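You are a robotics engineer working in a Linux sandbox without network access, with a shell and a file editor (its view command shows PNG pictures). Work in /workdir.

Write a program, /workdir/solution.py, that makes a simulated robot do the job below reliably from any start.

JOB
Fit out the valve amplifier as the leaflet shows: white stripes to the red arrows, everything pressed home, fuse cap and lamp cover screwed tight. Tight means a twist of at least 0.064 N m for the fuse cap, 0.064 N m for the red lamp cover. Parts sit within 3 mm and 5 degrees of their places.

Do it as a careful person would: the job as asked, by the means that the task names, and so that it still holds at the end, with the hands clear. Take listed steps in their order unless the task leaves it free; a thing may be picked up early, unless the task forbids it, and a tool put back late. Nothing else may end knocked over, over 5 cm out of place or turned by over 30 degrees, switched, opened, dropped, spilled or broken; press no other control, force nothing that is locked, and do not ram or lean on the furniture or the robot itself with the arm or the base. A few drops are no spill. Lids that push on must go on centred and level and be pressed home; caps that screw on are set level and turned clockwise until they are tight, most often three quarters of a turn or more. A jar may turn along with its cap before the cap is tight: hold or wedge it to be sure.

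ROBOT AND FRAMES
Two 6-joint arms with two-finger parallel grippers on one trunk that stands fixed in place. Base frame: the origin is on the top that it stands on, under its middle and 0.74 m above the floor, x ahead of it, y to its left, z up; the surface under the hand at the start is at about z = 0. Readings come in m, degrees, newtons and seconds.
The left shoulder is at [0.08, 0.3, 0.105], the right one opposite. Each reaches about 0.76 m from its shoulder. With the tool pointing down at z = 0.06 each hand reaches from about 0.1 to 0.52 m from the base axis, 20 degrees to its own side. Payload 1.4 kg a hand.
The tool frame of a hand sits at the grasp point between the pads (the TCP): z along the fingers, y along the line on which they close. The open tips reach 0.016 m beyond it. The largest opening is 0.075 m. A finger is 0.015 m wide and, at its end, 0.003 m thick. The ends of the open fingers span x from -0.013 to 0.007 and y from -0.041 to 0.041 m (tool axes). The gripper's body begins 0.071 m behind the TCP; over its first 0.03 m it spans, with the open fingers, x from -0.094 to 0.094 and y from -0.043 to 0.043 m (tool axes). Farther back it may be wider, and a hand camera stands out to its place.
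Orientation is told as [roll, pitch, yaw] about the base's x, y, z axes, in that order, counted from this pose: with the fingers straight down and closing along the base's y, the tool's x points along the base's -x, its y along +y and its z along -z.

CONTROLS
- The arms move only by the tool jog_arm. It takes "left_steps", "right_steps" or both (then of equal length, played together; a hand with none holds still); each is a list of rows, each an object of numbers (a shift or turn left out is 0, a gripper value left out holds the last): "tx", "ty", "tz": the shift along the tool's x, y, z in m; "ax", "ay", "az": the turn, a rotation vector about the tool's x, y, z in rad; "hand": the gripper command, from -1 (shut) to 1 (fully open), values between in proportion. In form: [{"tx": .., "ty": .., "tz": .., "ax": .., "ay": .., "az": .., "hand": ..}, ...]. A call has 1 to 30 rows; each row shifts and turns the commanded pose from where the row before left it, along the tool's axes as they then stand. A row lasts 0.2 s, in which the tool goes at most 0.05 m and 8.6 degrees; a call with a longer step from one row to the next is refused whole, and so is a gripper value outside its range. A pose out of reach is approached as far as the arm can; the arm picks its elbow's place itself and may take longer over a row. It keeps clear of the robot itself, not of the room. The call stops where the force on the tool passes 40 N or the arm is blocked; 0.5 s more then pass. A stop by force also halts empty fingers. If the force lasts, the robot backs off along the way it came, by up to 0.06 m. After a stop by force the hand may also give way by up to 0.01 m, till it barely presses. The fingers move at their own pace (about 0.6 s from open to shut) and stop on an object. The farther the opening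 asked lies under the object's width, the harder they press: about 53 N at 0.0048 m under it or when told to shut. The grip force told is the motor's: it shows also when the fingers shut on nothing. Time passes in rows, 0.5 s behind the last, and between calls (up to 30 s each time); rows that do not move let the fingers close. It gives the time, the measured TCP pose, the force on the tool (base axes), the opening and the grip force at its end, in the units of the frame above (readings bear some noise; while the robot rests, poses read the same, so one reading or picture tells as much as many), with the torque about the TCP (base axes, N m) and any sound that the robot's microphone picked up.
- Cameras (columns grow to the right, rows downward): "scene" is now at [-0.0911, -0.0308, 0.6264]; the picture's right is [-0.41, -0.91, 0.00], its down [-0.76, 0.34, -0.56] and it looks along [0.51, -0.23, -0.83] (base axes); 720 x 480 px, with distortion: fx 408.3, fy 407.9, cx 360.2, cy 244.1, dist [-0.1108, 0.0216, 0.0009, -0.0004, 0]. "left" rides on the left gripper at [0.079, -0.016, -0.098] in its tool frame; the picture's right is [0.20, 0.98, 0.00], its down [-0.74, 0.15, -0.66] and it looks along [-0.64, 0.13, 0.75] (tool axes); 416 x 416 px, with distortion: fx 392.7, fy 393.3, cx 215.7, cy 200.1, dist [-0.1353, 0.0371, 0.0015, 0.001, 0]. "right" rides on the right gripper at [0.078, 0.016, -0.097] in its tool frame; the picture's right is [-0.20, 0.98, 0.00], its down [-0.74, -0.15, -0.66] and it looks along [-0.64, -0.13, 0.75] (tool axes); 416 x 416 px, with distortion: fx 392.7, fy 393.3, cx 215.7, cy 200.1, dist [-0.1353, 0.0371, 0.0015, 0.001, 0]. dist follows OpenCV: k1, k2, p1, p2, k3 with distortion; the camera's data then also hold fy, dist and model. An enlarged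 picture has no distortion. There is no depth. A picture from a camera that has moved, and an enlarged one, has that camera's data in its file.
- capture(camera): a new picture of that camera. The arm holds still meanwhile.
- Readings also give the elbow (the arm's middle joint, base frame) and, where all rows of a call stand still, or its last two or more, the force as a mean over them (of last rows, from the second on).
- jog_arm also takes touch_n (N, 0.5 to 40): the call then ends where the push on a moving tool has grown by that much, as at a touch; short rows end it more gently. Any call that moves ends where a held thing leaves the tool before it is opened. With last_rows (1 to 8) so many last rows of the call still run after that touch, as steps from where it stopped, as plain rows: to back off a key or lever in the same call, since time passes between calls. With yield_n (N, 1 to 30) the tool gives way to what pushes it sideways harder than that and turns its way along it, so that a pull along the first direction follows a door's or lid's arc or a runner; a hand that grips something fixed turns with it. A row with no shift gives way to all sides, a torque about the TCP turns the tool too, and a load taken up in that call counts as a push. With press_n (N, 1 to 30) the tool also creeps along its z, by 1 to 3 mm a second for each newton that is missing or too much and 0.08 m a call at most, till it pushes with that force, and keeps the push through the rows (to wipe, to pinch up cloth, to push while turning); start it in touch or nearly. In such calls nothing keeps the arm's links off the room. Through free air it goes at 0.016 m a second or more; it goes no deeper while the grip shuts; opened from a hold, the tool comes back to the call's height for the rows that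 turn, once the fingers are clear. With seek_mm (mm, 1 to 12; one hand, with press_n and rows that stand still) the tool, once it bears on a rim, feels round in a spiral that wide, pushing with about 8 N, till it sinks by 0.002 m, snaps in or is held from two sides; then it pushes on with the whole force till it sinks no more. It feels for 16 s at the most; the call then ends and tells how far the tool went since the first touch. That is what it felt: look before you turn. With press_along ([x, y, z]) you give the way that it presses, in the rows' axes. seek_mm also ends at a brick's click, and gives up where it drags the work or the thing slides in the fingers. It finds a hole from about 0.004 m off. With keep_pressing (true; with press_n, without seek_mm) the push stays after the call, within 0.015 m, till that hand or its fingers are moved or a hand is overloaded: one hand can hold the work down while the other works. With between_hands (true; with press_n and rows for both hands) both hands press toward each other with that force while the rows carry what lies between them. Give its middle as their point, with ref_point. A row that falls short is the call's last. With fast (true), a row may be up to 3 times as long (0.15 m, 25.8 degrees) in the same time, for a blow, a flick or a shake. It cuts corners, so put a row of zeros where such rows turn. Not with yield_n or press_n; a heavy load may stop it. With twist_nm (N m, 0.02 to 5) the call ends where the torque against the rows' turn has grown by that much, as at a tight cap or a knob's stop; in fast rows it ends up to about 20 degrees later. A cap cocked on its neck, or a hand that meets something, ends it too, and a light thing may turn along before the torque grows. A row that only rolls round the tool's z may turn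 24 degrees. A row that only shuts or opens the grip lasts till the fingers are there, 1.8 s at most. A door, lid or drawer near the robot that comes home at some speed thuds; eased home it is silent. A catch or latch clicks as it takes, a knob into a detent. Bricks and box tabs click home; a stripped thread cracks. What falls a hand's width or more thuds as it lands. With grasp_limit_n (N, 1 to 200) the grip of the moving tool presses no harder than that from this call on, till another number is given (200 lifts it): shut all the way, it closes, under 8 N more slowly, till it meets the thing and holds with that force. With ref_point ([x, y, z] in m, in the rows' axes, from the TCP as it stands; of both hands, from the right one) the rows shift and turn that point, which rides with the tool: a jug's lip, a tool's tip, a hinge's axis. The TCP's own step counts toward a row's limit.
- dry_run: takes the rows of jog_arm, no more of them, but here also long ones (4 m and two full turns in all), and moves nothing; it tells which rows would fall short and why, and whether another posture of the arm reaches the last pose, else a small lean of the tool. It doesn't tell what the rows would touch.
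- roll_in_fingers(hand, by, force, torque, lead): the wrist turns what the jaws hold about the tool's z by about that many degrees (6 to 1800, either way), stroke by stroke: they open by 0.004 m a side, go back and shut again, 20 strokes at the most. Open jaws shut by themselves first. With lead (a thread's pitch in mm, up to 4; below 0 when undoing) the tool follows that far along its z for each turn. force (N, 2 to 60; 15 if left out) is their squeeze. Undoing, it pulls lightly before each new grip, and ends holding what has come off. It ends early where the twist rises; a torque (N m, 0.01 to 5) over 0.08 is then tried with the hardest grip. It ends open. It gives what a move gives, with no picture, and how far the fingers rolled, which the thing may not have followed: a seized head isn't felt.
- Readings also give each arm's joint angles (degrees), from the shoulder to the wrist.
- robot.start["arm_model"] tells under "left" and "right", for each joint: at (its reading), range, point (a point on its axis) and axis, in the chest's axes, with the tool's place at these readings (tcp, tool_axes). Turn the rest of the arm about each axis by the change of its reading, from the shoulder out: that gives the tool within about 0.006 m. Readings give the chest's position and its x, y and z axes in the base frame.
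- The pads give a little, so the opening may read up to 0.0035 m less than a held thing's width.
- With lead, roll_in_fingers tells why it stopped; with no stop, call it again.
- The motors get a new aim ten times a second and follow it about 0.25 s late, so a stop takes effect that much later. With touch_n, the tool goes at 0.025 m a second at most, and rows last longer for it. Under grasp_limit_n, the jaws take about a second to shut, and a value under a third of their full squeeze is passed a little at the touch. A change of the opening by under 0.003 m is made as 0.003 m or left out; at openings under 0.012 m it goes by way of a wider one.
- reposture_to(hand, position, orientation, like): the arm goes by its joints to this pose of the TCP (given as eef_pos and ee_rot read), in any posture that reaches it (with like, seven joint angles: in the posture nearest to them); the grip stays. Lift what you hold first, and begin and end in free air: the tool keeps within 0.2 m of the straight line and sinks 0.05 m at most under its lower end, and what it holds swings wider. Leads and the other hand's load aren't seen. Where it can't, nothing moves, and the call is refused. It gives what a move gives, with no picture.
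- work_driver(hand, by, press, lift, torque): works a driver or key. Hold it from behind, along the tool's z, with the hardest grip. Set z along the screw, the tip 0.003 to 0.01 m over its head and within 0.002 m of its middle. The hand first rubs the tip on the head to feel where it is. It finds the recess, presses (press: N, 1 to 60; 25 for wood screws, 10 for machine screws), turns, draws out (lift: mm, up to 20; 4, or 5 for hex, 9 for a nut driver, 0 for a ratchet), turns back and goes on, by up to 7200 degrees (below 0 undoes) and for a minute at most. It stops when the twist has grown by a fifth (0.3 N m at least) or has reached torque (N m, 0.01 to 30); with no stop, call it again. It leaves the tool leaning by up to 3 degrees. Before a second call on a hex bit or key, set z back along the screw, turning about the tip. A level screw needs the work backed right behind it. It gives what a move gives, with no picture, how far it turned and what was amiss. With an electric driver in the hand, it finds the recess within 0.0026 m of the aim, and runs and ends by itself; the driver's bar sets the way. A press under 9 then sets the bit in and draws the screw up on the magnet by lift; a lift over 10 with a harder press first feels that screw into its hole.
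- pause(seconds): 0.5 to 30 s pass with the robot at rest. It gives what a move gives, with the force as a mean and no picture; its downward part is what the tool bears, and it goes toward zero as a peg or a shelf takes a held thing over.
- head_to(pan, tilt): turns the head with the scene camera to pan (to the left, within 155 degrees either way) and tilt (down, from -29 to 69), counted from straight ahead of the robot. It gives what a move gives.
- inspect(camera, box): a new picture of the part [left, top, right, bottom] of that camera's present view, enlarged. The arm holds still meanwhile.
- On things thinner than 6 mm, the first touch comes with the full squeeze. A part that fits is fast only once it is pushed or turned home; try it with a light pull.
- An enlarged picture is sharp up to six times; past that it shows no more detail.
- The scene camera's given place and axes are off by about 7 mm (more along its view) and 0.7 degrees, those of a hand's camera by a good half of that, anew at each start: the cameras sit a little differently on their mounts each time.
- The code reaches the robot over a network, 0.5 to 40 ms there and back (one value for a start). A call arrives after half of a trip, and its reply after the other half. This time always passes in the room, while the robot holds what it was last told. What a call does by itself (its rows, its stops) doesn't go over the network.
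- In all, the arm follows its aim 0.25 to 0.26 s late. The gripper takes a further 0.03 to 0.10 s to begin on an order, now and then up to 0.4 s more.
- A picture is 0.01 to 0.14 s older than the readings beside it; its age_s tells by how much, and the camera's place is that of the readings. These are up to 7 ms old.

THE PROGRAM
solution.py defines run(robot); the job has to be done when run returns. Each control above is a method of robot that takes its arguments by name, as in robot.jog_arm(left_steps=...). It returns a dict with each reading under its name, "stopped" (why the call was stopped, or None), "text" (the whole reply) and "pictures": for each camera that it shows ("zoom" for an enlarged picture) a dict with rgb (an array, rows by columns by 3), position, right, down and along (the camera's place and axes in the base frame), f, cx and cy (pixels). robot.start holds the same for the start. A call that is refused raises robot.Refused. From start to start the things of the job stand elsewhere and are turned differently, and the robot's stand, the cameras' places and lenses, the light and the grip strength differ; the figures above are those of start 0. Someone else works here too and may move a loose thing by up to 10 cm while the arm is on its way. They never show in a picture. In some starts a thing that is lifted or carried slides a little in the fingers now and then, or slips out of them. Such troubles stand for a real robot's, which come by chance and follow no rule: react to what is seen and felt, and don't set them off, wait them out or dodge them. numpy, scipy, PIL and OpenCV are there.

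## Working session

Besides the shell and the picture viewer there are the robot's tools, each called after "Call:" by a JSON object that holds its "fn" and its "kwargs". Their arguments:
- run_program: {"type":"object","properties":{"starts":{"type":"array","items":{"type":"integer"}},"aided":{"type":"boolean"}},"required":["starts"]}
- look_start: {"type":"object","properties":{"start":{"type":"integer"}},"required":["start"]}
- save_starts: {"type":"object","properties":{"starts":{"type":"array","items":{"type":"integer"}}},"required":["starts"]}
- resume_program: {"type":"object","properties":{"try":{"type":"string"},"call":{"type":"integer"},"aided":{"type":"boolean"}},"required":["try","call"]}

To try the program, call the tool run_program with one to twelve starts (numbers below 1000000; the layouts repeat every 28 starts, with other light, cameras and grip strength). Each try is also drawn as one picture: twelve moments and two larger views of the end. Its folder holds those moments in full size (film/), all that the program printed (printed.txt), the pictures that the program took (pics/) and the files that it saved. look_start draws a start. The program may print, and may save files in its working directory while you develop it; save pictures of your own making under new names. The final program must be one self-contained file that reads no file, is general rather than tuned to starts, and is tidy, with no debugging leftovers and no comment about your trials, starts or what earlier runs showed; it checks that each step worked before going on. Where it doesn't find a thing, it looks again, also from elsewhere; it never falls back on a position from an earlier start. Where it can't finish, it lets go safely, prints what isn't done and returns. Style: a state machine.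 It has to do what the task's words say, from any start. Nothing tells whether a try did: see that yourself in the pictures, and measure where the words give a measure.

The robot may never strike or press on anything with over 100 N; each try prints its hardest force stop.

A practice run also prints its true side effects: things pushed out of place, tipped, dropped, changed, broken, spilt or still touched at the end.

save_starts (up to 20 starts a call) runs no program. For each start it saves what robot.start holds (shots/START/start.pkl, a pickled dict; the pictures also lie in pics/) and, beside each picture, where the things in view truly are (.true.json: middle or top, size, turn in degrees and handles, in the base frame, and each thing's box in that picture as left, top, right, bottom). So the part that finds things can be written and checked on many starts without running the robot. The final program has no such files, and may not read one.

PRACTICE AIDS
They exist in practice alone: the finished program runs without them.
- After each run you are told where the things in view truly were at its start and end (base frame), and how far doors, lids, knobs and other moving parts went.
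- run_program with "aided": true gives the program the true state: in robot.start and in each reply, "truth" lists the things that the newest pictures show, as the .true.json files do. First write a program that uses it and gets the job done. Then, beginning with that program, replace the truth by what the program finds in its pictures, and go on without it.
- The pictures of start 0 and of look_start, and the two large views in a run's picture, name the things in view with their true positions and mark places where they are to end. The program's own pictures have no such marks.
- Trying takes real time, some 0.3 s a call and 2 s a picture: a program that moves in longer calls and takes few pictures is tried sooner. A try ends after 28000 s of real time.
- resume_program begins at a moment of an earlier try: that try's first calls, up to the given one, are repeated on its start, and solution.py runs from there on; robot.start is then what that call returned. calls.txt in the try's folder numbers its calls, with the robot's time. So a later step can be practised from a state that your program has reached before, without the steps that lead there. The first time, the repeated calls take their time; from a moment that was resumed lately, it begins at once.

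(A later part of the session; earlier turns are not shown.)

```bash
cd /workdir; cat src/10_geometry.py src/30_rig.py
```

```text
"""Fits out the valve amplifier in the order of its leaflet."""
import enum
import functools
import itertools
from dataclasses import dataclass, field

import cv2
import numpy as np
from scipy.ndimage import minimum_filter1d
from scipy.sparse.csgraph import dijkstra
from scipy.spatial import ConvexHull
from scipy.spatial.transform import Rotation

# ----------------------------------------------------------------------------
# Geometry and kinematics (metres and radians; poses are 4 x 4 matrices)
# ----------------------------------------------------------------------------

DEG, MM = np.pi / 180, 0.001
UP = np.array([0.0, 0.0, 1.0])
TOOL_DOWN = np.diag([-1.0, 1.0, -1.0])
SIDES = {"left": 1, "right": -1}
JOINT_LOW = np.array([-148, -88, 2, -88, 2, -118]) * DEG
JOINT_HIGH = np.array([173, 118, 175, 88, 178, 118]) * DEG
SHOULDER_OFFSET, UPPER_ARM, FOREARM, WRIST_DROP = 0.02, 0.264, (0.245, 0.0, 0.06), 0.074
WRIST_TO_TCP = np.array([-0.044, 0.0, -0.1663])


class Trouble(Exception):
    """A step has not worked."""


def axis_turn(axis, angle):
    """Rotation matrices about the x, y or z axis (0, 1, 2) for one angle or an array of them."""
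    angle = np.asarray(angle, float)
    i, j = (axis + 1) % 3, (axis + 2) % 3
    turn = np.zeros(angle.shape + (3, 3))
    turn[..., axis, axis] = 1
    turn[..., i, i] = turn[..., j, j] = np.cos(angle)
    turn[..., j, i] = np.sin(angle)
    turn[..., i, j] = -turn[..., j, i]
    return turn


def pose(turn=np.eye(3), place=(0.0, 0.0, 0.0)):
    turn, place = np.asarray(turn), np.asarray(place)
    result = np.zeros(np.broadcast_shapes(turn.shape[:-2], place.shape[:-1]) + (4, 4))
    result[..., :3, :3], result[..., :3, 3], result[..., 3, 3] = turn, place, 1
    return result


def spun(angle):
    return pose(axis_turn(2, angle))


def flat_pose(x, y, yaw, z=0.0):
    return pose(axis_turn(2, yaw), (x, y, z))


def inverse(frame):
    back = np.swapaxes(frame[..., :3, :3], -1, -2)
    return pose(back, -(back @ frame[..., :3, 3:])[..., 0])


def apply(frame, points):
    return np.asarray(points, float) @ np.swapaxes(frame[..., :3, :3], -1, -2) + (
        frame[..., None, :3, 3] if frame.ndim > 2 else frame[:3, 3])


def shifted(frame, shift):
    return pose(frame[..., :3, :3], frame[..., :3, 3] + shift)


def from_step(step):
    """The pose made by a shift and a rotation vector."""
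    return pose(cv2.Rodrigues(np.asarray(step[3:], float))[0], step[:3])


def step_between(start, end):
    """Shift and rotation vector from one pose to another, in the axes of the first."""
    change = inverse(start) @ end
    return np.concatenate([change[..., :3, 3], Rotation.from_matrix(change[..., :3, :3]).as_rotvec()], -1)


def unit(vector):
    return vector / np.maximum(np.linalg.norm(vector, axis=-1, keepdims=True), 1e-12)


def wrap(angle):
    return (angle + np.pi) % (2 * np.pi) - np.pi


def heading(vector):
    return np.arctan2(vector[..., 1], vector[..., 0])


def along_axis(axis, place, hint=UP):
    """A pose whose z is the axis and whose x lies toward the hint."""
    z = unit(np.asarray(axis, float))
    if abs(z @ unit(np.asarray(hint, float))) > 0.99:
        hint = np.eye(3)[np.argmin(abs(z))]
    x = unit(hint - z * (z @ hint))
    return pose(np.column_stack([x, np.cross(z, x), z]), place)


def circle(count):
    """Level unit vectors, evenly spread."""
    angles = np.arange(count) * 2 * np.pi / count
    return np.column_stack([np.cos(angles), np.sin(angles), 0 * angles])


def other_side(side):
    return "left" if side == "right" else "right"


def arm_root(side):
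    return np.array([0.06, 0.3 * SIDES[side], 0.105])


def link_frames(side, joints):
    """Frames of the upper arm, forearm, wrist, wrist's end and tool."""
    sign, q = SIDES[side], np.moveaxis(np.asarray(joints), -1, 0)
    turn = axis_turn(2, -sign * q[0])
    place = arm_root(side) + turn[..., 0] * SHOULDER_OFFSET
    frames = []
    for bend, link in ((q[1], (0, 0, UPPER_ARM)), (q[2] - np.pi / 2, FOREARM), (q[3] - np.pi / 2, (0, 0, -WRIST_DROP))):
        turn = turn @ axis_turn(1, bend)
        frames.append(pose(turn, place))
        place = place + turn @ np.array(link)
    turn = turn @ axis_turn(0, sign * (q[4] - np.pi / 2))
    frames.append(pose(turn, place))
    turn = turn @ axis_turn(2, sign * q[5])
    return frames + [pose(turn @ TOOL_DOWN, place + turn @ WRIST_TO_TCP)]


def tool_pose(side, joints):
    return link_frames(side, joints)[-1]


def joints_for(side, tool):
    """Elbow-up joint angles for tool poses; not a number where the arm is too short."""
    sign, turn = SIDES[side], tool[..., :3, :3] @ TOOL_DOWN
    wrist = tool[..., :3, 3] - turn @ WRIST_TO_TCP - arm_root(side)
    swing = heading(wrist)
    rest = axis_turn(2, -swing) @ turn
    pitch = np.arctan2(rest[..., 0, 2], rest[..., 2, 2])
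    out = np.hypot(wrist[..., 0], wrist[..., 1]) - SHOULDER_OFFSET + WRIST_DROP * np.sin(pitch)
    up = wrist[..., 2] + WRIST_DROP * np.cos(pitch)
    fore = np.linalg.norm(FOREARM)
    cosine = (out ** 2 + up ** 2 - UPPER_ARM ** 2 - fore ** 2) / (2 * UPPER_ARM * fore)
    bend = np.arccos(np.where(abs(cosine) <= 1, cosine, np.nan))
    shoulder = np.arctan2(out, up) - np.arctan2(fore * np.sin(bend), UPPER_ARM + fore * cosine)
    elbow = bend + np.arctan2(FOREARM[2], FOREARM[0])
    return np.stack([-sign * swing, shoulder, elbow, pitch + np.pi - shoulder - elbow,
                     np.pi / 2 - sign * np.arcsin(np.clip(rest[..., 1, 2], -1, 1)),
                     sign * np.arctan2(rest[..., 1, 0], rest[..., 1, 1])], -1)


def wrist_room(joints):
    """How far the wrist is from coming over the first joint's axis, where the arm loses its way."""
    q = np.moveaxis(np.asarray(joints), -1, 0)
    return (SHOULDER_OFFSET + UPPER_ARM * np.sin(q[1]) + FOREARM[0] * np.sin(q[1] + q[2]) - FOREARM[2] * np.cos(q[1] + q[2])
            + WRIST_DROP * np.sin(q[1] + q[2] + q[3]) - 0.04)


def joint_margin(joints):
    """How far a posture is from the joints' ends and from the stretched or sideways-locked arm."""
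    low = np.maximum(JOINT_LOW, np.array([-148, -88, 30, -88, 12, -118]) * DEG)
    high = np.minimum(JOINT_HIGH, np.array([173, 118, 175, 88, 168, 118]) * DEG)
    return np.nan_to_num(np.minimum(joints - low, high - joints).min(-1), nan=-1.0)


def gravity_torques(side, joints):
    """Rough torque of the arm's own weight about each joint."""
    upper, fore, wrist, end, tool = link_frames(side, joints)
    places = [frame[:3, 3] for frame in (upper, fore, wrist, end)]
    masses = [(1.3, (places[0] + places[1]) / 2), (1.0, (places[1] + places[2]) / 2),
              (0.8, (places[2] + places[3]) / 2), (0.75, places[3] + 0.07 * tool[:3, 2])]
    axes = [upper[:3, 1]] * 3 + [end[:3, 0] * SIDES[side]]
    torques = np.zeros(6)
    for k, (place, axis) in enumerate(zip(places, axes)):
        lever = sum(mass * (centre - place) for mass, centre in masses[k:])
        torques[k + 1] = 9.81 * (lever[0] * axis[1] - lever[1] * axis[0])
    return torques


def slopes(function, point, size=1e-5):
    """Value and Jacobian of a function, by differences."""
    value = function(point)
    return value, np.stack([(function(point + size * e) - value) / size for e in np.eye(len(point))], -1)


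# ----------------------------------------------------------------------------
# The robot, moved in true (calibrated) poses
# ----------------------------------------------------------------------------

FULL_OPENING = 0.075
ROW_SECONDS = 0.2
JOINT_LAG = 0.3 * DEG
STIFFNESS = np.array([85.0, 85.0, 85.0, 12.0, 12.0, 12.0])
ROW_KEYS = ("tx", "ty", "tz", "ax", "ay", "az")


def straight_poses(start, end, count):
    """Evenly spaced poses after the start, up to the end."""
    step = step_between(start, end)
    shares = np.arange(1, count + 1)[:, None] / count
    return start @ pose(Rotation.from_rotvec(shares * step[3:]).as_matrix(), shares * step[:3])


class Rig:
    """The arms, the head and the cameras."""

    def __init__(self, robot):
        self.robot, self.reply = robot, robot.start
        self.calibration = Calibration(robot.start)
        self.commanded = {side: read_tool(robot.start, side) for side in SIDES}
        self.lenses = {name: Picture(name, data) for name, data in robot.start["pictures"].items()}
        self.aim = {side: FULL_OPENING for side in SIDES}

    def call(self, control, **arguments):
        try:
            reply = getattr(self.robot, control)(**arguments)
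        except self.robot.Refused as refusal:
            raise Trouble(f"{control} was refused: {refusal}") from None
        if "left_eef_pos" in reply:
            self.reply = reply
            for side in SIDES:
                self.calibration.arm_moved(side, self.read_joints(side))
        return reply

    def read_joints(self, side):
        joints = joints_for(side, read_tool(self.reply, side))
        told = np.array(self.reply[side + "_joint angles"])[[0, 1, 3, 4, 5, 6]] * DEG
        return joints if np.all(abs(joints - told) < 1 * DEG) else told

    def joints(self, side):
        return self.calibration.true_joints(side, self.read_joints(side))

    def tool(self, side):
        return tool_pose(side, self.joints(side))

    def width(self, side):
        return self.reply[side + "_width"]

    def force(self, side):
        return np.array(self.reply[side + "_contact_force"])

    # Looking

    def turn_head(self, point):
        offset = point - self.lenses["scene"].told[:3, 3]
        tilt = np.arctan2(-offset[2], np.hypot(offset[0], offset[1]))
        self.call("head_to", pan=float(np.clip(heading(offset) / DEG, -150, 150)), tilt=float(np.clip(tilt / DEG, -25, 68)))
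        self.calibration.head_moved()
        return self.look("scene")

    def look(self, camera):
        picture = Picture(camera, self.call("capture", camera=camera)["pictures"][camera])
        self.calibration.locate(picture)
        self.lenses[camera] = picture
        return picture

    def lens(self, camera):
        """The camera as it stands now, for telling where things will show."""
        lens = self.lenses[camera]
        view = Picture.__new__(Picture)
        view.__dict__.update(lens.__dict__)
        if camera != "scene":
            view.told = read_tool(self.reply, camera) @ self.calibration.nominal_mount[camera]
        self.calibration.locate(view)
        return view

    def look_closely(self, camera, points, border=0.01):
        """An enlarged picture of these points, or None if they are out of view."""
        lens, points = self.lens(camera), np.reshape(points, (-1, 3))
        pixels = lens.project(points)
        if pixels.min() < -2000 or not lens.holds(pixels.mean(0), 4):
            return None
        half = (np.ptp(pixels, axis=0) / 2 + border / lens.scale_at(points.mean(0)))
        half = np.maximum(half, lens.size / 12)
        middle = (pixels.min(0) + pixels.max(0)) / 2
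        low, high = np.maximum(middle - half, 0), np.minimum(middle + half, lens.size - 1)
        if np.all(high - low > 0.8 * lens.size):
            return self.look(camera)
        reply = self.call("inspect", camera=camera, box=[int(round(v)) for v in (*low, *high)])
        picture = Picture(camera, reply["pictures"]["zoom"])
        self.calibration.locate(picture)
        return picture

    # Moving

    def jog(self, side, joints, opening=None, **options):
        """Runs through true postures, one for each row. The fingers narrow in the first row or widen in the last."""
        joints = np.reshape(joints, (-1, 6))
        if np.isnan(joints).any():
            raise Trouble("a pose is out of reach")
        anchors = np.unique(np.r_[np.arange(0, len(joints), 5), len(joints) - 1])
        errors = np.array([joints[k] - self.calibration.read_joints(side, joints[k]) for k in anchors])
        errors = np.column_stack([np.interp(np.arange(len(joints)), anchors, column) for column in errors.T])
        poses = tool_pose(side, np.clip(joints - errors, JOINT_LOW, JOINT_HIGH))
        steps = step_between(np.concatenate([self.commanded[side][None], poses[:-1]]), poses)
        rows = [dict(zip(ROW_KEYS, map(float, step))) for step in steps]
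        if opening is not None:
            row = rows[0 if opening < self.aim[side] else -1]
            row["hand"] = self.grip_command(side, opening)
        for first in range(0, len(rows), 30):
            reply = self.call("jog_arm", **{side + "_steps": rows[first:first + 30]}, **options)
            if reply["stopped"] or "out of reach" in reply["text"]:
                self.relax(side)
                raise Trouble(f"the {side} arm did not get through its move: {reply['stopped'] or 'out of reach'}")
        self.commanded[side] = poses[-1]
        return reply

    def relax(self, side):
        """Makes the pose in which the arm stands its commanded one."""
        self.call("reposture_to", hand=side, position=self.reply[side + "_eef_pos"], orientation=self.reply[side + "_ee_rot"])
        self.commanded[side] = read_tool(self.reply, side)

    def grip_command(self, side, opening):
        self.aim[side] = float(np.clip(opening, 0, FULL_OPENING))
        return 2 * self.aim[side] / FULL_OPENING - 1

    def set_fingers(self, side, opening, squeeze=200.0):
        self.call("jog_arm", **{side + "_steps": [{"hand": self.grip_command(side, opening)}]}, grasp_limit_n=squeeze)

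    def glide(self, side, target, speed=0.08, lead=0.0):
        """Moves the tool in a straight line; the lead is added to the joints to make up for their lag."""
        start = self.tool(side)
        step = step_between(start, target)
        count = int(np.ceil(max(np.linalg.norm(step[:3]) / (speed * ROW_SECONDS), np.linalg.norm(step[3:]) / (6 * DEG), 1)))
        return self.jog(side, joints_for(side, straight_poses(start, target, count)) + lead)

    def lead_toward(self, side, target):
        """By how much the joints have to be told past a pose to get there."""
        return JOINT_LAG * np.clip((joints_for(side, target) - self.joints(side)) / JOINT_LAG, -1, 1)

    def push(self, side, point, force):
        """Bends the soft arm so that a point of the tool pushes straight down; returns the reply."""
        joints = self.joints(side)
        leverage = slopes(lambda posture: apply(tool_pose(side, posture), point), joints)[1]
        bend = leverage.T @ (-UP * force) / STIFFNESS
        told = self.calibration.true_joints(side, joints_for(side, self.commanded[side]))
        return self.jog(side, told + np.array([0.4, 0.75, 1, 1])[:, None] * (joints + bend - told))

    def ease(self, side):
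        """Takes the push off the arm."""
        told = self.calibration.true_joints(side, joints_for(side, self.commanded[side]))
        self.jog(side, np.linspace(told, self.joints(side), 3)[1:])


class Descent:
    """Brings a point of the tool exactly over a place and lowers it from there.

    Friction leaves each joint short of its aim by a steady amount if it always comes from
    the same side, so each approach starts a little higher and learns from the one before.
    """

    def __init__(self, rig, side, point, target):
        self.rig, self.side, self.point, self.target = rig, side, point, target
        run_up = joints_for(side, shifted(target, 0.007 * UP)) - joints_for(side, target)
        self.run_up = np.copysign(np.maximum(abs(run_up), 0.7 * DEG), run_up)
        self.lead = -JOINT_LAG * np.sign(self.run_up)

    def miss(self):
        return apply(self.rig.tool(self.side), self.point) - apply(self.target, self.point)

    def hover_at(self, target, tolerance):
        self.target, goal = target, joints_for(self.side, target)
        for _ in range(4):
            self.rig.jog(self.side, [goal + self.run_up] * 2 + [goal + share * self.run_up + self.lead for share in (0.4, 0)])
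            self.lead = np.clip(self.lead + goal - self.rig.joints(self.side), -4 * JOINT_LAG, 4 * JOINT_LAG)
            if np.linalg.norm(self.miss()[:2]) < tolerance:
                return

    def sink(self, depth, speed=0.02):
        """Goes down by so much; returns how far the point has stayed above that."""
        start, self.target = self.target, shifted(self.target, -depth * UP)
        poses = straight_poses(start, self.target, int(np.ceil(max(abs(depth) / (speed * ROW_SECONDS), 1))))
        self.rig.jog(self.side, joints_for(self.side, poses) + self.lead)
        return self.miss()[2]
```

```bash
cd /workdir; cat src/20_calibration.py
```

```text
# ----------------------------------------------------------------------------
# Pictures, and the calibration of arms and cameras against the chassis
# ----------------------------------------------------------------------------

DECK_Z, SOCKET_Z = 0.0555, 0.059
FRONT_SOCKETS = [(-0.002, y) for y in (0.136, 0.074, 0.012, -0.062, -0.124)]
BACK_SOCKETS = [(0.062, y) for y in (0.096, 0.034, -0.032)]
SHAFTS = [(-0.0635, y) for y in (0.150, 0.098, 0.046, -0.006)]
PIN_HOLES = [(0.00875 * np.cos(a), 0.00875 * np.sin(a)) for a in np.arange(22.5, 360, 45) * DEG]
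DIAL_DOTS = [(0.017 * np.cos(a), 0.017 * np.sin(a)) for a in np.arange(-120, 121, 30) * DEG]
FINGERTIP = np.array([(5.6, 0.16, 15.2), (-4.7, 0.16, 15.2), (-31.7, 0.16, -12), (5.6, 7.4, -12), (5.6, 2.7, 15.2)]) * MM


class Picture:
    """A picture with its lens and the best known pose of its camera."""

    def __init__(self, camera, data):
        self.camera, self.rgb = camera, np.asarray(data["rgb"])
        self.size = np.array(self.rgb.shape[1::-1])
        self.focal = np.array([data["f"], data.get("fy", data["f"])])
        self.centre = np.array([data["cx"], data["cy"]])
        self.distortion = np.asarray(data.get("dist", np.zeros(5)), float)
        left, _, right = np.linalg.svd(np.column_stack([data["right"], data["down"], data["along"]]))
        self.told = pose(left @ right, data["position"])
        self.frame = self.told

    def project(self, points, frame=None):
        """Pixels of points; far outside of the picture for points that the camera cannot see."""
        frame = self.frame if frame is None else frame
        local = (np.asarray(points) - frame[:3, 3]) @ frame[:3, :3]
        depth = np.maximum(local[..., 2], 1e-4)
        x, y = local[..., 0] / depth, local[..., 1] / depth
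        square = x * x + y * y
        if self.distortion.any():
            k1, k2, p1, p2 = self.distortion[:4]
            gain = 1 + np.minimum(square, 2.5) * (k1 + k2 * np.minimum(square, 2.5))
            x, y = (x * gain + 2 * p1 * x * y + p2 * (square + 2 * x * x),
                    y * gain + 2 * p2 * x * y + p1 * (square + 2 * y * y))
        pixels = np.stack([x, y], -1) * self.focal + self.centre
        return np.where(((local[..., 2] > 0.01) & (square < 3))[..., None], pixels, -1e4)

    def rays(self, pixels):
        lens = np.array([[self.focal[0], 0, self.centre[0]], [0, self.focal[1], self.centre[1]], [0, 0, 1]])
        flat = cv2.undistortPointsIter(np.reshape(pixels, (-1, 1, 2)).astype(float), lens, self.distortion,
                                       None, None, (cv2.TERM_CRITERIA_COUNT, 20, 0))[:, 0]
        return np.column_stack([flat, np.ones(len(flat))]) @ self.frame[:3, :3].T

    def on_level(self, pixels, z):
        rays = self.rays(pixels)
        return self.frame[:3, 3] + rays * (z - self.frame[2, 3]) / rays[:, 2:]

    def holds(self, pixels, border=1):
        return np.all((pixels >= border) & (pixels <= self.size - 1 - border), -1)

    def scale_at(self, point):
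        """Metres for each pixel at that point."""
        return np.linalg.norm(point - self.frame[:3, 3], axis=-1) / self.focal[0]


def sample(image, pixels):
    """Image values at an array of pixels, interpolated."""
    flat = pixels.reshape(-1, 2).astype(np.float32)
    width = 1024
    padded = np.pad(flat, ((0, width - len(flat) % width), (0, 0))).reshape(-1, width, 2)
    values = cv2.remap(image, padded, None, cv2.INTER_LINEAR, borderMode=cv2.BORDER_REPLICATE)
    return values.reshape((-1,) + image.shape[2:])[:len(flat)].reshape(pixels.shape[:-1] + image.shape[2:])


def level_grid(x_range, y_range, z, step):
    x, y = np.meshgrid(np.arange(*x_range, step), np.arange(*y_range, step), indexing="ij")
    return np.stack([x, y, np.full(x.shape, z)], -1)


def peak_of(scores):
    """Best score and its place between the cells, or None where that lies on the border."""
    i, j = np.unravel_index(np.argmax(scores), scores.shape)
    if not (0 < i < scores.shape[0] - 1 and 0 < j < scores.shape[1] - 1):
        return None
    place = []
    for k, (a, b, c) in ((i, scores[i - 1:i + 2, j]), (j, scores[i, j - 1:j + 2])):
        place.append(k + 0.5 * (a - c) / min(a - 2 * b + c, -1e-9))
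    return scores[i, j], np.array(place)


def pattern(half, step, ground, discs):
    """A square drawing of discs, each given as x, y, radius and shade."""
    cells = np.arange(-round(half / step), round(half / step) + 1) * step
    drawing = np.full((len(cells), len(cells)), ground, np.float32)
    for x, y, radius, shade in discs:
        cover = np.clip((radius - np.hypot(cells[:, None] - x, cells - y)) / (1.5 * step) + 0.5, 0, 1)
        drawing += (cover * (shade - drawing)).astype(np.float32)
    return drawing


def find_pattern(picture, grey, frame, centre, drawing, step, reach, least):
    """The pixel at which a flat pattern shows that is expected round a point of the frame."""
    cells = np.arange(-(len(drawing) // 2 + round(reach / step)), len(drawing) // 2 + round(reach / step) + 1) * step
    grid = np.stack(np.broadcast_arrays(cells[:, None], cells, 0.0), -1) + centre
    pixels = picture.project(apply(frame, grid))
    patch = sample(grey, pixels)
    found = peak_of(cv2.matchTemplate(patch, drawing, cv2.TM_CCOEFF_NORMED))
    if found is None or found[0] < least or patch.std() < 6:
        return None
    pixel = picture.project(apply(frame, centre + np.append(found[1] - round(reach / step), 0) * step))
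    return pixel if picture.holds(pixel, 0.6 * step * len(drawing) / 2 / picture.scale_at(apply(frame, centre))) else None


def chassis_marks(picture, chassis, screens, reach=None):
    """Points of the chassis and their pixels: whole sockets and dials within a reach, else single holes and dots."""
    grey = picture.rgb.min(2).astype(np.float32)
    if reach:
        step = 0.0006
        socket = pattern(0.019, step, 0.5, [(0, 0, 0.0158, 1), (0, 0, 0.0042, 0), (-0.004, 0, 0.002, 0)]
                         + [(x, y, 0.0014, 0.1) for x, y in PIN_HOLES])
        dial = cv2.GaussianBlur(pattern(0.019, step, 0, [(x, y, 0.0014, 1) for x, y in DIAL_DOTS]), (0, 0), 1)
        wanted = [((x, y, SOCKET_Z), socket, 0.7) for x, y in FRONT_SOCKETS + BACK_SOCKETS]
        wanted += [((x, y, DECK_Z), dial, 0.45) for x, y in SHAFTS]
    else:
        step, reach = 0.0003, 0.0018
        hole = cv2.GaussianBlur(pattern(0.0027, step, 1, [(0, 0, 0.0014, 0)]), (0, 0), 1)
        dot = cv2.GaussianBlur(pattern(0.003, step, 0, [(0, 0, 0.001, 1)]), (0, 0), 1.3)
        wanted = [((x + u, y + v, SOCKET_Z), hole, 0.8) for x, y in FRONT_SOCKETS + BACK_SOCKETS for u, v in PIN_HOLES]
        wanted += [((x + u, y + v, DECK_Z), dot, 0.8) for x, y in SHAFTS for u, v in DIAL_DOTS]
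    points, pixels = [], []
    eye, places = picture.frame[:3, 3], apply(chassis, [centre for centre, _, _ in wanted]) + 0.002 * UP
    shows = (unit(eye - places)[:, 2] > 0.2) & picture.holds(picture.project(places), 0) & ~screens.hide(eye, places)
    for centre, drawing, least in itertools.compress(wanted, shows):
        pixel = find_pattern(picture, grey, chassis, np.array(centre), drawing, step, reach, least)
        if pixel is not None:
            points.append(centre)
            pixels.append(pixel)
    return np.reshape(points, (-1, 3)), np.reshape(pixels, (-1, 2))


class Calibration:
    """A Kalman filter over the chassis' pose, the cameras' mounts and the errors of the joints.

    Each camera also has a passing error that is forgotten as its joints move on, so that
    the latest look at the chassis counts most while the arm stays near that posture.
    """

    PASSING = {"scene": np.array([3e-4] * 3 + [0.03 * DEG] * 3), "arm": np.array([0.1, 0.06, 0.06, 0.12, 0.14, 0.1]) * DEG}
    MOUNT_SPREAD = [0.003, 0.003, 0.008] + [0.35 * DEG] * 3

    def __init__(self, start):
        blocks = {"chassis": ([0, 0, 0], [0.02, 0.02, 0.05]),
                  "scene mount": ([0] * 6, [0.005, 0.005, 0.015] + [0.6 * DEG] * 3),
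                  "scene passing": ([0] * 6, self.PASSING["scene"])}
        self.nominal_mount, self.joints, self.play = {}, {}, {}
        for side in SIDES:
            blocks[side + " mount"] = ([0] * 6, self.MOUNT_SPREAD)
            blocks[side + " zero"] = ([0] * 6, np.array([0.7, 0.7, 0.7, 1.5, 1.5, 2.5]) * DEG)
            blocks[side + " flex"] = (np.array([0, 0.03, 0.03, 0.3, 0.3, 0]) * DEG, np.array([0, 0.05, 0.05, 0.3, 0.3, 0]) * DEG)
            blocks[side + " play"] = (np.array([0.12, 0.03, 0.02, 0.02, 0.05, 0.04]) * DEG,
                                      np.array([0.06, 0.02, 0.02, 0.04, 0.05, 0.05]) * DEG)
            blocks[side + " sag"] = (np.array([0, 0, 0, 0.11, 0.15, 0]) * DEG, np.array([0, 0, 0, 0.1, 0.1, 0]) * DEG)
            blocks[side + " passing"] = ([0] * 6, self.PASSING["arm"])
            tool = read_tool(start, side)
            self.nominal_mount[side] = inverse(tool) @ Picture(side, start["pictures"][side]).told
            self.joints[side], self.play[side] = joints_for(side, tool), np.zeros(6)
        ends = np.cumsum([len(mean) for mean, _ in blocks.values()])
        self.at = {name: np.arange(end - len(blocks[name][0]), end) for name, end in zip(blocks, ends)}
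        self.state = np.concatenate([mean for mean, _ in blocks.values()]).astype(float)
        self.covariance = np.diag(np.concatenate([spread for _, spread in blocks.values()]) ** 2 + 1e-14)

    @property
    def chassis(self):
        return flat_pose(*self.state[self.at["chassis"]])

    def forget(self, block, kept, spread):
        index = self.at[block]
        self.state[index] *= kept
        gain = np.ones(len(self.state))
        gain[index] = kept
        self.covariance *= np.outer(gain, gain)
        self.covariance[index, index] += (1 - np.square(kept)) * np.square(spread)

    def place_chassis(self, x, y, yaw):
        self.forget("chassis", 0.0, [0.015, 0.015, 0.04])
        self.state[self.at["chassis"]] = x, y, yaw

    def head_moved(self):
        self.forget("scene passing", 0.0, self.PASSING["scene"])

    def arm_moved(self, side, joints):
        change = joints - self.joints[side]
        self.joints[side] = joints
        self.play[side] = np.clip(self.play[side] - change / (0.15 * DEG), -1, 1)
        self.forget(side + " passing", np.exp(-abs(change) / (12 * DEG)), self.PASSING["arm"])

    def joint_errors(self, side, torques, state=None):
        state = self.state if state is None else state
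        zero, flex, play, sag, passing = (state[self.at[f"{side} {name}"]] for name in ("zero", "flex", "play", "sag", "passing"))
        return zero + flex * torques + play * self.play[side] + sag * np.tanh(torques / 0.1) + passing

    def true_joints(self, side, read):
        return read + self.joint_errors(side, gravity_torques(side, read))

    def read_joints(self, side, true):
        rough = true - self.joint_errors(side, gravity_torques(side, true))
        return true - self.joint_errors(side, gravity_torques(side, rough))

    def mount(self, side, state=None):
        state = self.state if state is None else state
        return self.nominal_mount[side] @ from_step(state[self.at[side + " mount"]])

    def camera_model(self, picture):
        """The camera's true pose as a function of the filter's state."""
        side = picture.camera
        if side == "scene":
            return lambda state: picture.told @ from_step(state[self.at["scene mount"]] + state[self.at["scene passing"]])
        read = joints_for(side, picture.told @ inverse(self.nominal_mount[side]))
        torques = gravity_torques(side, read)
        return lambda state: tool_pose(side, read + self.joint_errors(side, torques, state)) @ self.mount(side, state)

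    def locate(self, picture):
        picture.frame = self.camera_model(picture)(self.state)

    def fitted(self, picture, camera, points, pixels, noise):
        """State, covariance and pixel misses after taking in where points show; camera gives its pose among them for a state."""
        used = np.concatenate([index for name, index in self.at.items() if name.startswith((picture.camera, "chassis"))])
        state, weights = self.state.copy(), np.ones(len(points))
        for turn in range(4):
            frame = camera(state)
            if turn < 2:
                moves = np.zeros((6, len(state)))
                moves[:, used] = step_between(frame, np.array([camera(state + 1e-5 * e) for e in np.eye(len(state))[used]])).T / 1e-5
            expected, pixel_slopes = slopes(lambda step: picture.project(points, frame @ from_step(step)), np.zeros(6))
            misses = np.linalg.norm(pixels - expected, axis=1)
            if turn:
                weights = 1 / (1 + (misses / (2.5 * noise)) ** 2) ** 2
            scale = (np.sqrt(weights) / noise)[:, None]
            rows, triangle = np.linalg.qr((pixel_slopes * scale[..., None]).reshape(-1, 6))
            measure = triangle @ moves
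            gain = np.linalg.solve(measure @ self.covariance @ measure.T + np.eye(len(measure)), measure @ self.covariance).T
            state = self.state + gain @ (rows.T @ ((pixels - expected) * scale).ravel() + measure @ (state - self.state))
        covariance = self.covariance - gain @ measure @ self.covariance
        return state, (covariance + covariance.T) / 2, misses

    def take_in(self, picture, screens, reach=None):
        """Refines the calibration from a picture of the chassis; returns how many marks agree."""
        camera = self.camera_model(picture)

        def over_chassis(state):
            return inverse(flat_pose(*state[self.at["chassis"]])) @ camera(state)

        self.locate(picture)
        chassis, count = self.chassis, 0
        scale = picture.scale_at(chassis[:3, 3] + UP * DECK_Z)
        for search in ([reach, 0.004] if reach else []):
            points, pixels = chassis_marks(picture, chassis, screens, search)
            if len(points) < 2:
                break
            state = self.fitted(picture, over_chassis, points, pixels, max(0.0008 / scale, 0.5))[0]
            picture.frame, chassis = camera(state), flat_pose(*state[self.at["chassis"]])
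        points, pixels = chassis_marks(picture, chassis, screens)
        if len(points) >= 5:
            noise = max(0.00015 / scale, 0.35)
            state, covariance, misses = self.fitted(picture, over_chassis, points, pixels, noise)
            count = int(np.sum(misses < 2.5 * noise))
            if count >= max(5, 0.6 * len(points)):
                self.state, self.covariance = state, covariance
            else:
                count = 0
        self.locate(picture)
        return count

    def take_in_fingertips(self, pictures, opening):
        """Refines a hand camera's mount from the open fingers, which are dark in all of its pictures."""
        lens, side, half, reach = pictures[0], pictures[0].camera, 26, 14
        shade = np.minimum(np.max([picture.rgb.max(2) for picture in pictures], 0), 110).astype(np.float32)
        state, covariance = self.state, self.covariance
        for _ in range(2):
            tips, pixels = [], []
            for outline in ((FINGERTIP + (0, opening / 2, 0)) * (1, sign, 1) for sign in (-1, 1)):
                corners = lens.project(outline, self.mount(side, state))
                centre = np.round(corners[0] + (0, 15))
                drawing = np.full((8 * (2 * half + 1),) * 2, 255, np.uint8)
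                cv2.fillPoly(drawing, [np.round(8 * (corners - centre + half) + 3.5).astype(np.int32)], 0)
                drawing = cv2.resize(drawing, None, fx=1 / 8, fy=1 / 8, interpolation=cv2.INTER_AREA).astype(np.float32)
                patch = cv2.getRectSubPix(shade, (2 * (half + reach) + 1,) * 2, tuple(centre))
                found = peak_of(cv2.matchTemplate(patch, drawing, cv2.TM_CCOEFF_NORMED))
                if found and found[0] > 0.85:
                    tips.append(outline[0])
                    pixels.append(corners[0] + found[1][::-1] - reach)
            if len(tips) < 2:
                return False
            state, covariance, _ = self.fitted(lens, functools.partial(self.mount, side), np.array(tips), np.array(pixels), 0.6)
        self.state, self.covariance = state, covariance
        return True

    def fix_chassis(self):
        """From now on the chassis is where it is now thought to be, and all else is told against it."""
        index = self.at["chassis"]
        shared = self.covariance[:, index]
        self.covariance = self.covariance - shared @ np.linalg.solve(shared[index], shared.T) + 1e-14 * np.eye(len(self.state))


def read_tool(reply, side):
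    turn = Rotation.from_euler("xyz", reply[side + "_ee_rot"], degrees=True).as_matrix()
    return pose(turn @ TOOL_DOWN, reply[side + "_eef_pos"])


def find_chassis(picture):
    """The chassis' x, y and yaw from its eight white sockets in a wide picture, or None."""
    step = 0.003
    grid = level_grid((0.0, 0.8), (-0.8, 0.8), SOCKET_Z, step)
    pixels = picture.project(grid)
    grey = sample(picture.rgb.min(2).astype(np.float32), pixels) * picture.holds(pixels)
    socket = pattern(0.024, step, 0.5, [(0, 0, 0.0158, 1), (0, 0, 0.005, 0.4)])
    match = cv2.matchTemplate(np.pad(grey.astype(np.float32), len(socket) // 2), socket, cv2.TM_CCOEFF_NORMED)
    match = cv2.dilate(np.clip(np.nan_to_num(match), 0, 1), np.ones((2, 2))) ** 2
    best = (0.0, None)
    for yaw in np.arange(-45, 45.1, 1.5) * DEG:
        offsets = np.round(np.array(FRONT_SOCKETS + BACK_SOCKETS) @ axis_turn(2, yaw)[:2, :2].T / step).astype(int)
        total = sum(np.roll(match, -offset, (0, 1)) for offset in offsets)
        cell = np.unravel_index(np.argmax(total), total.shape)
        best = max(best, (total[cell], (*grid[cell][:2], yaw)), key=lambda entry: entry[0])
    return best[1] if best[0] > 2.5 else None
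```

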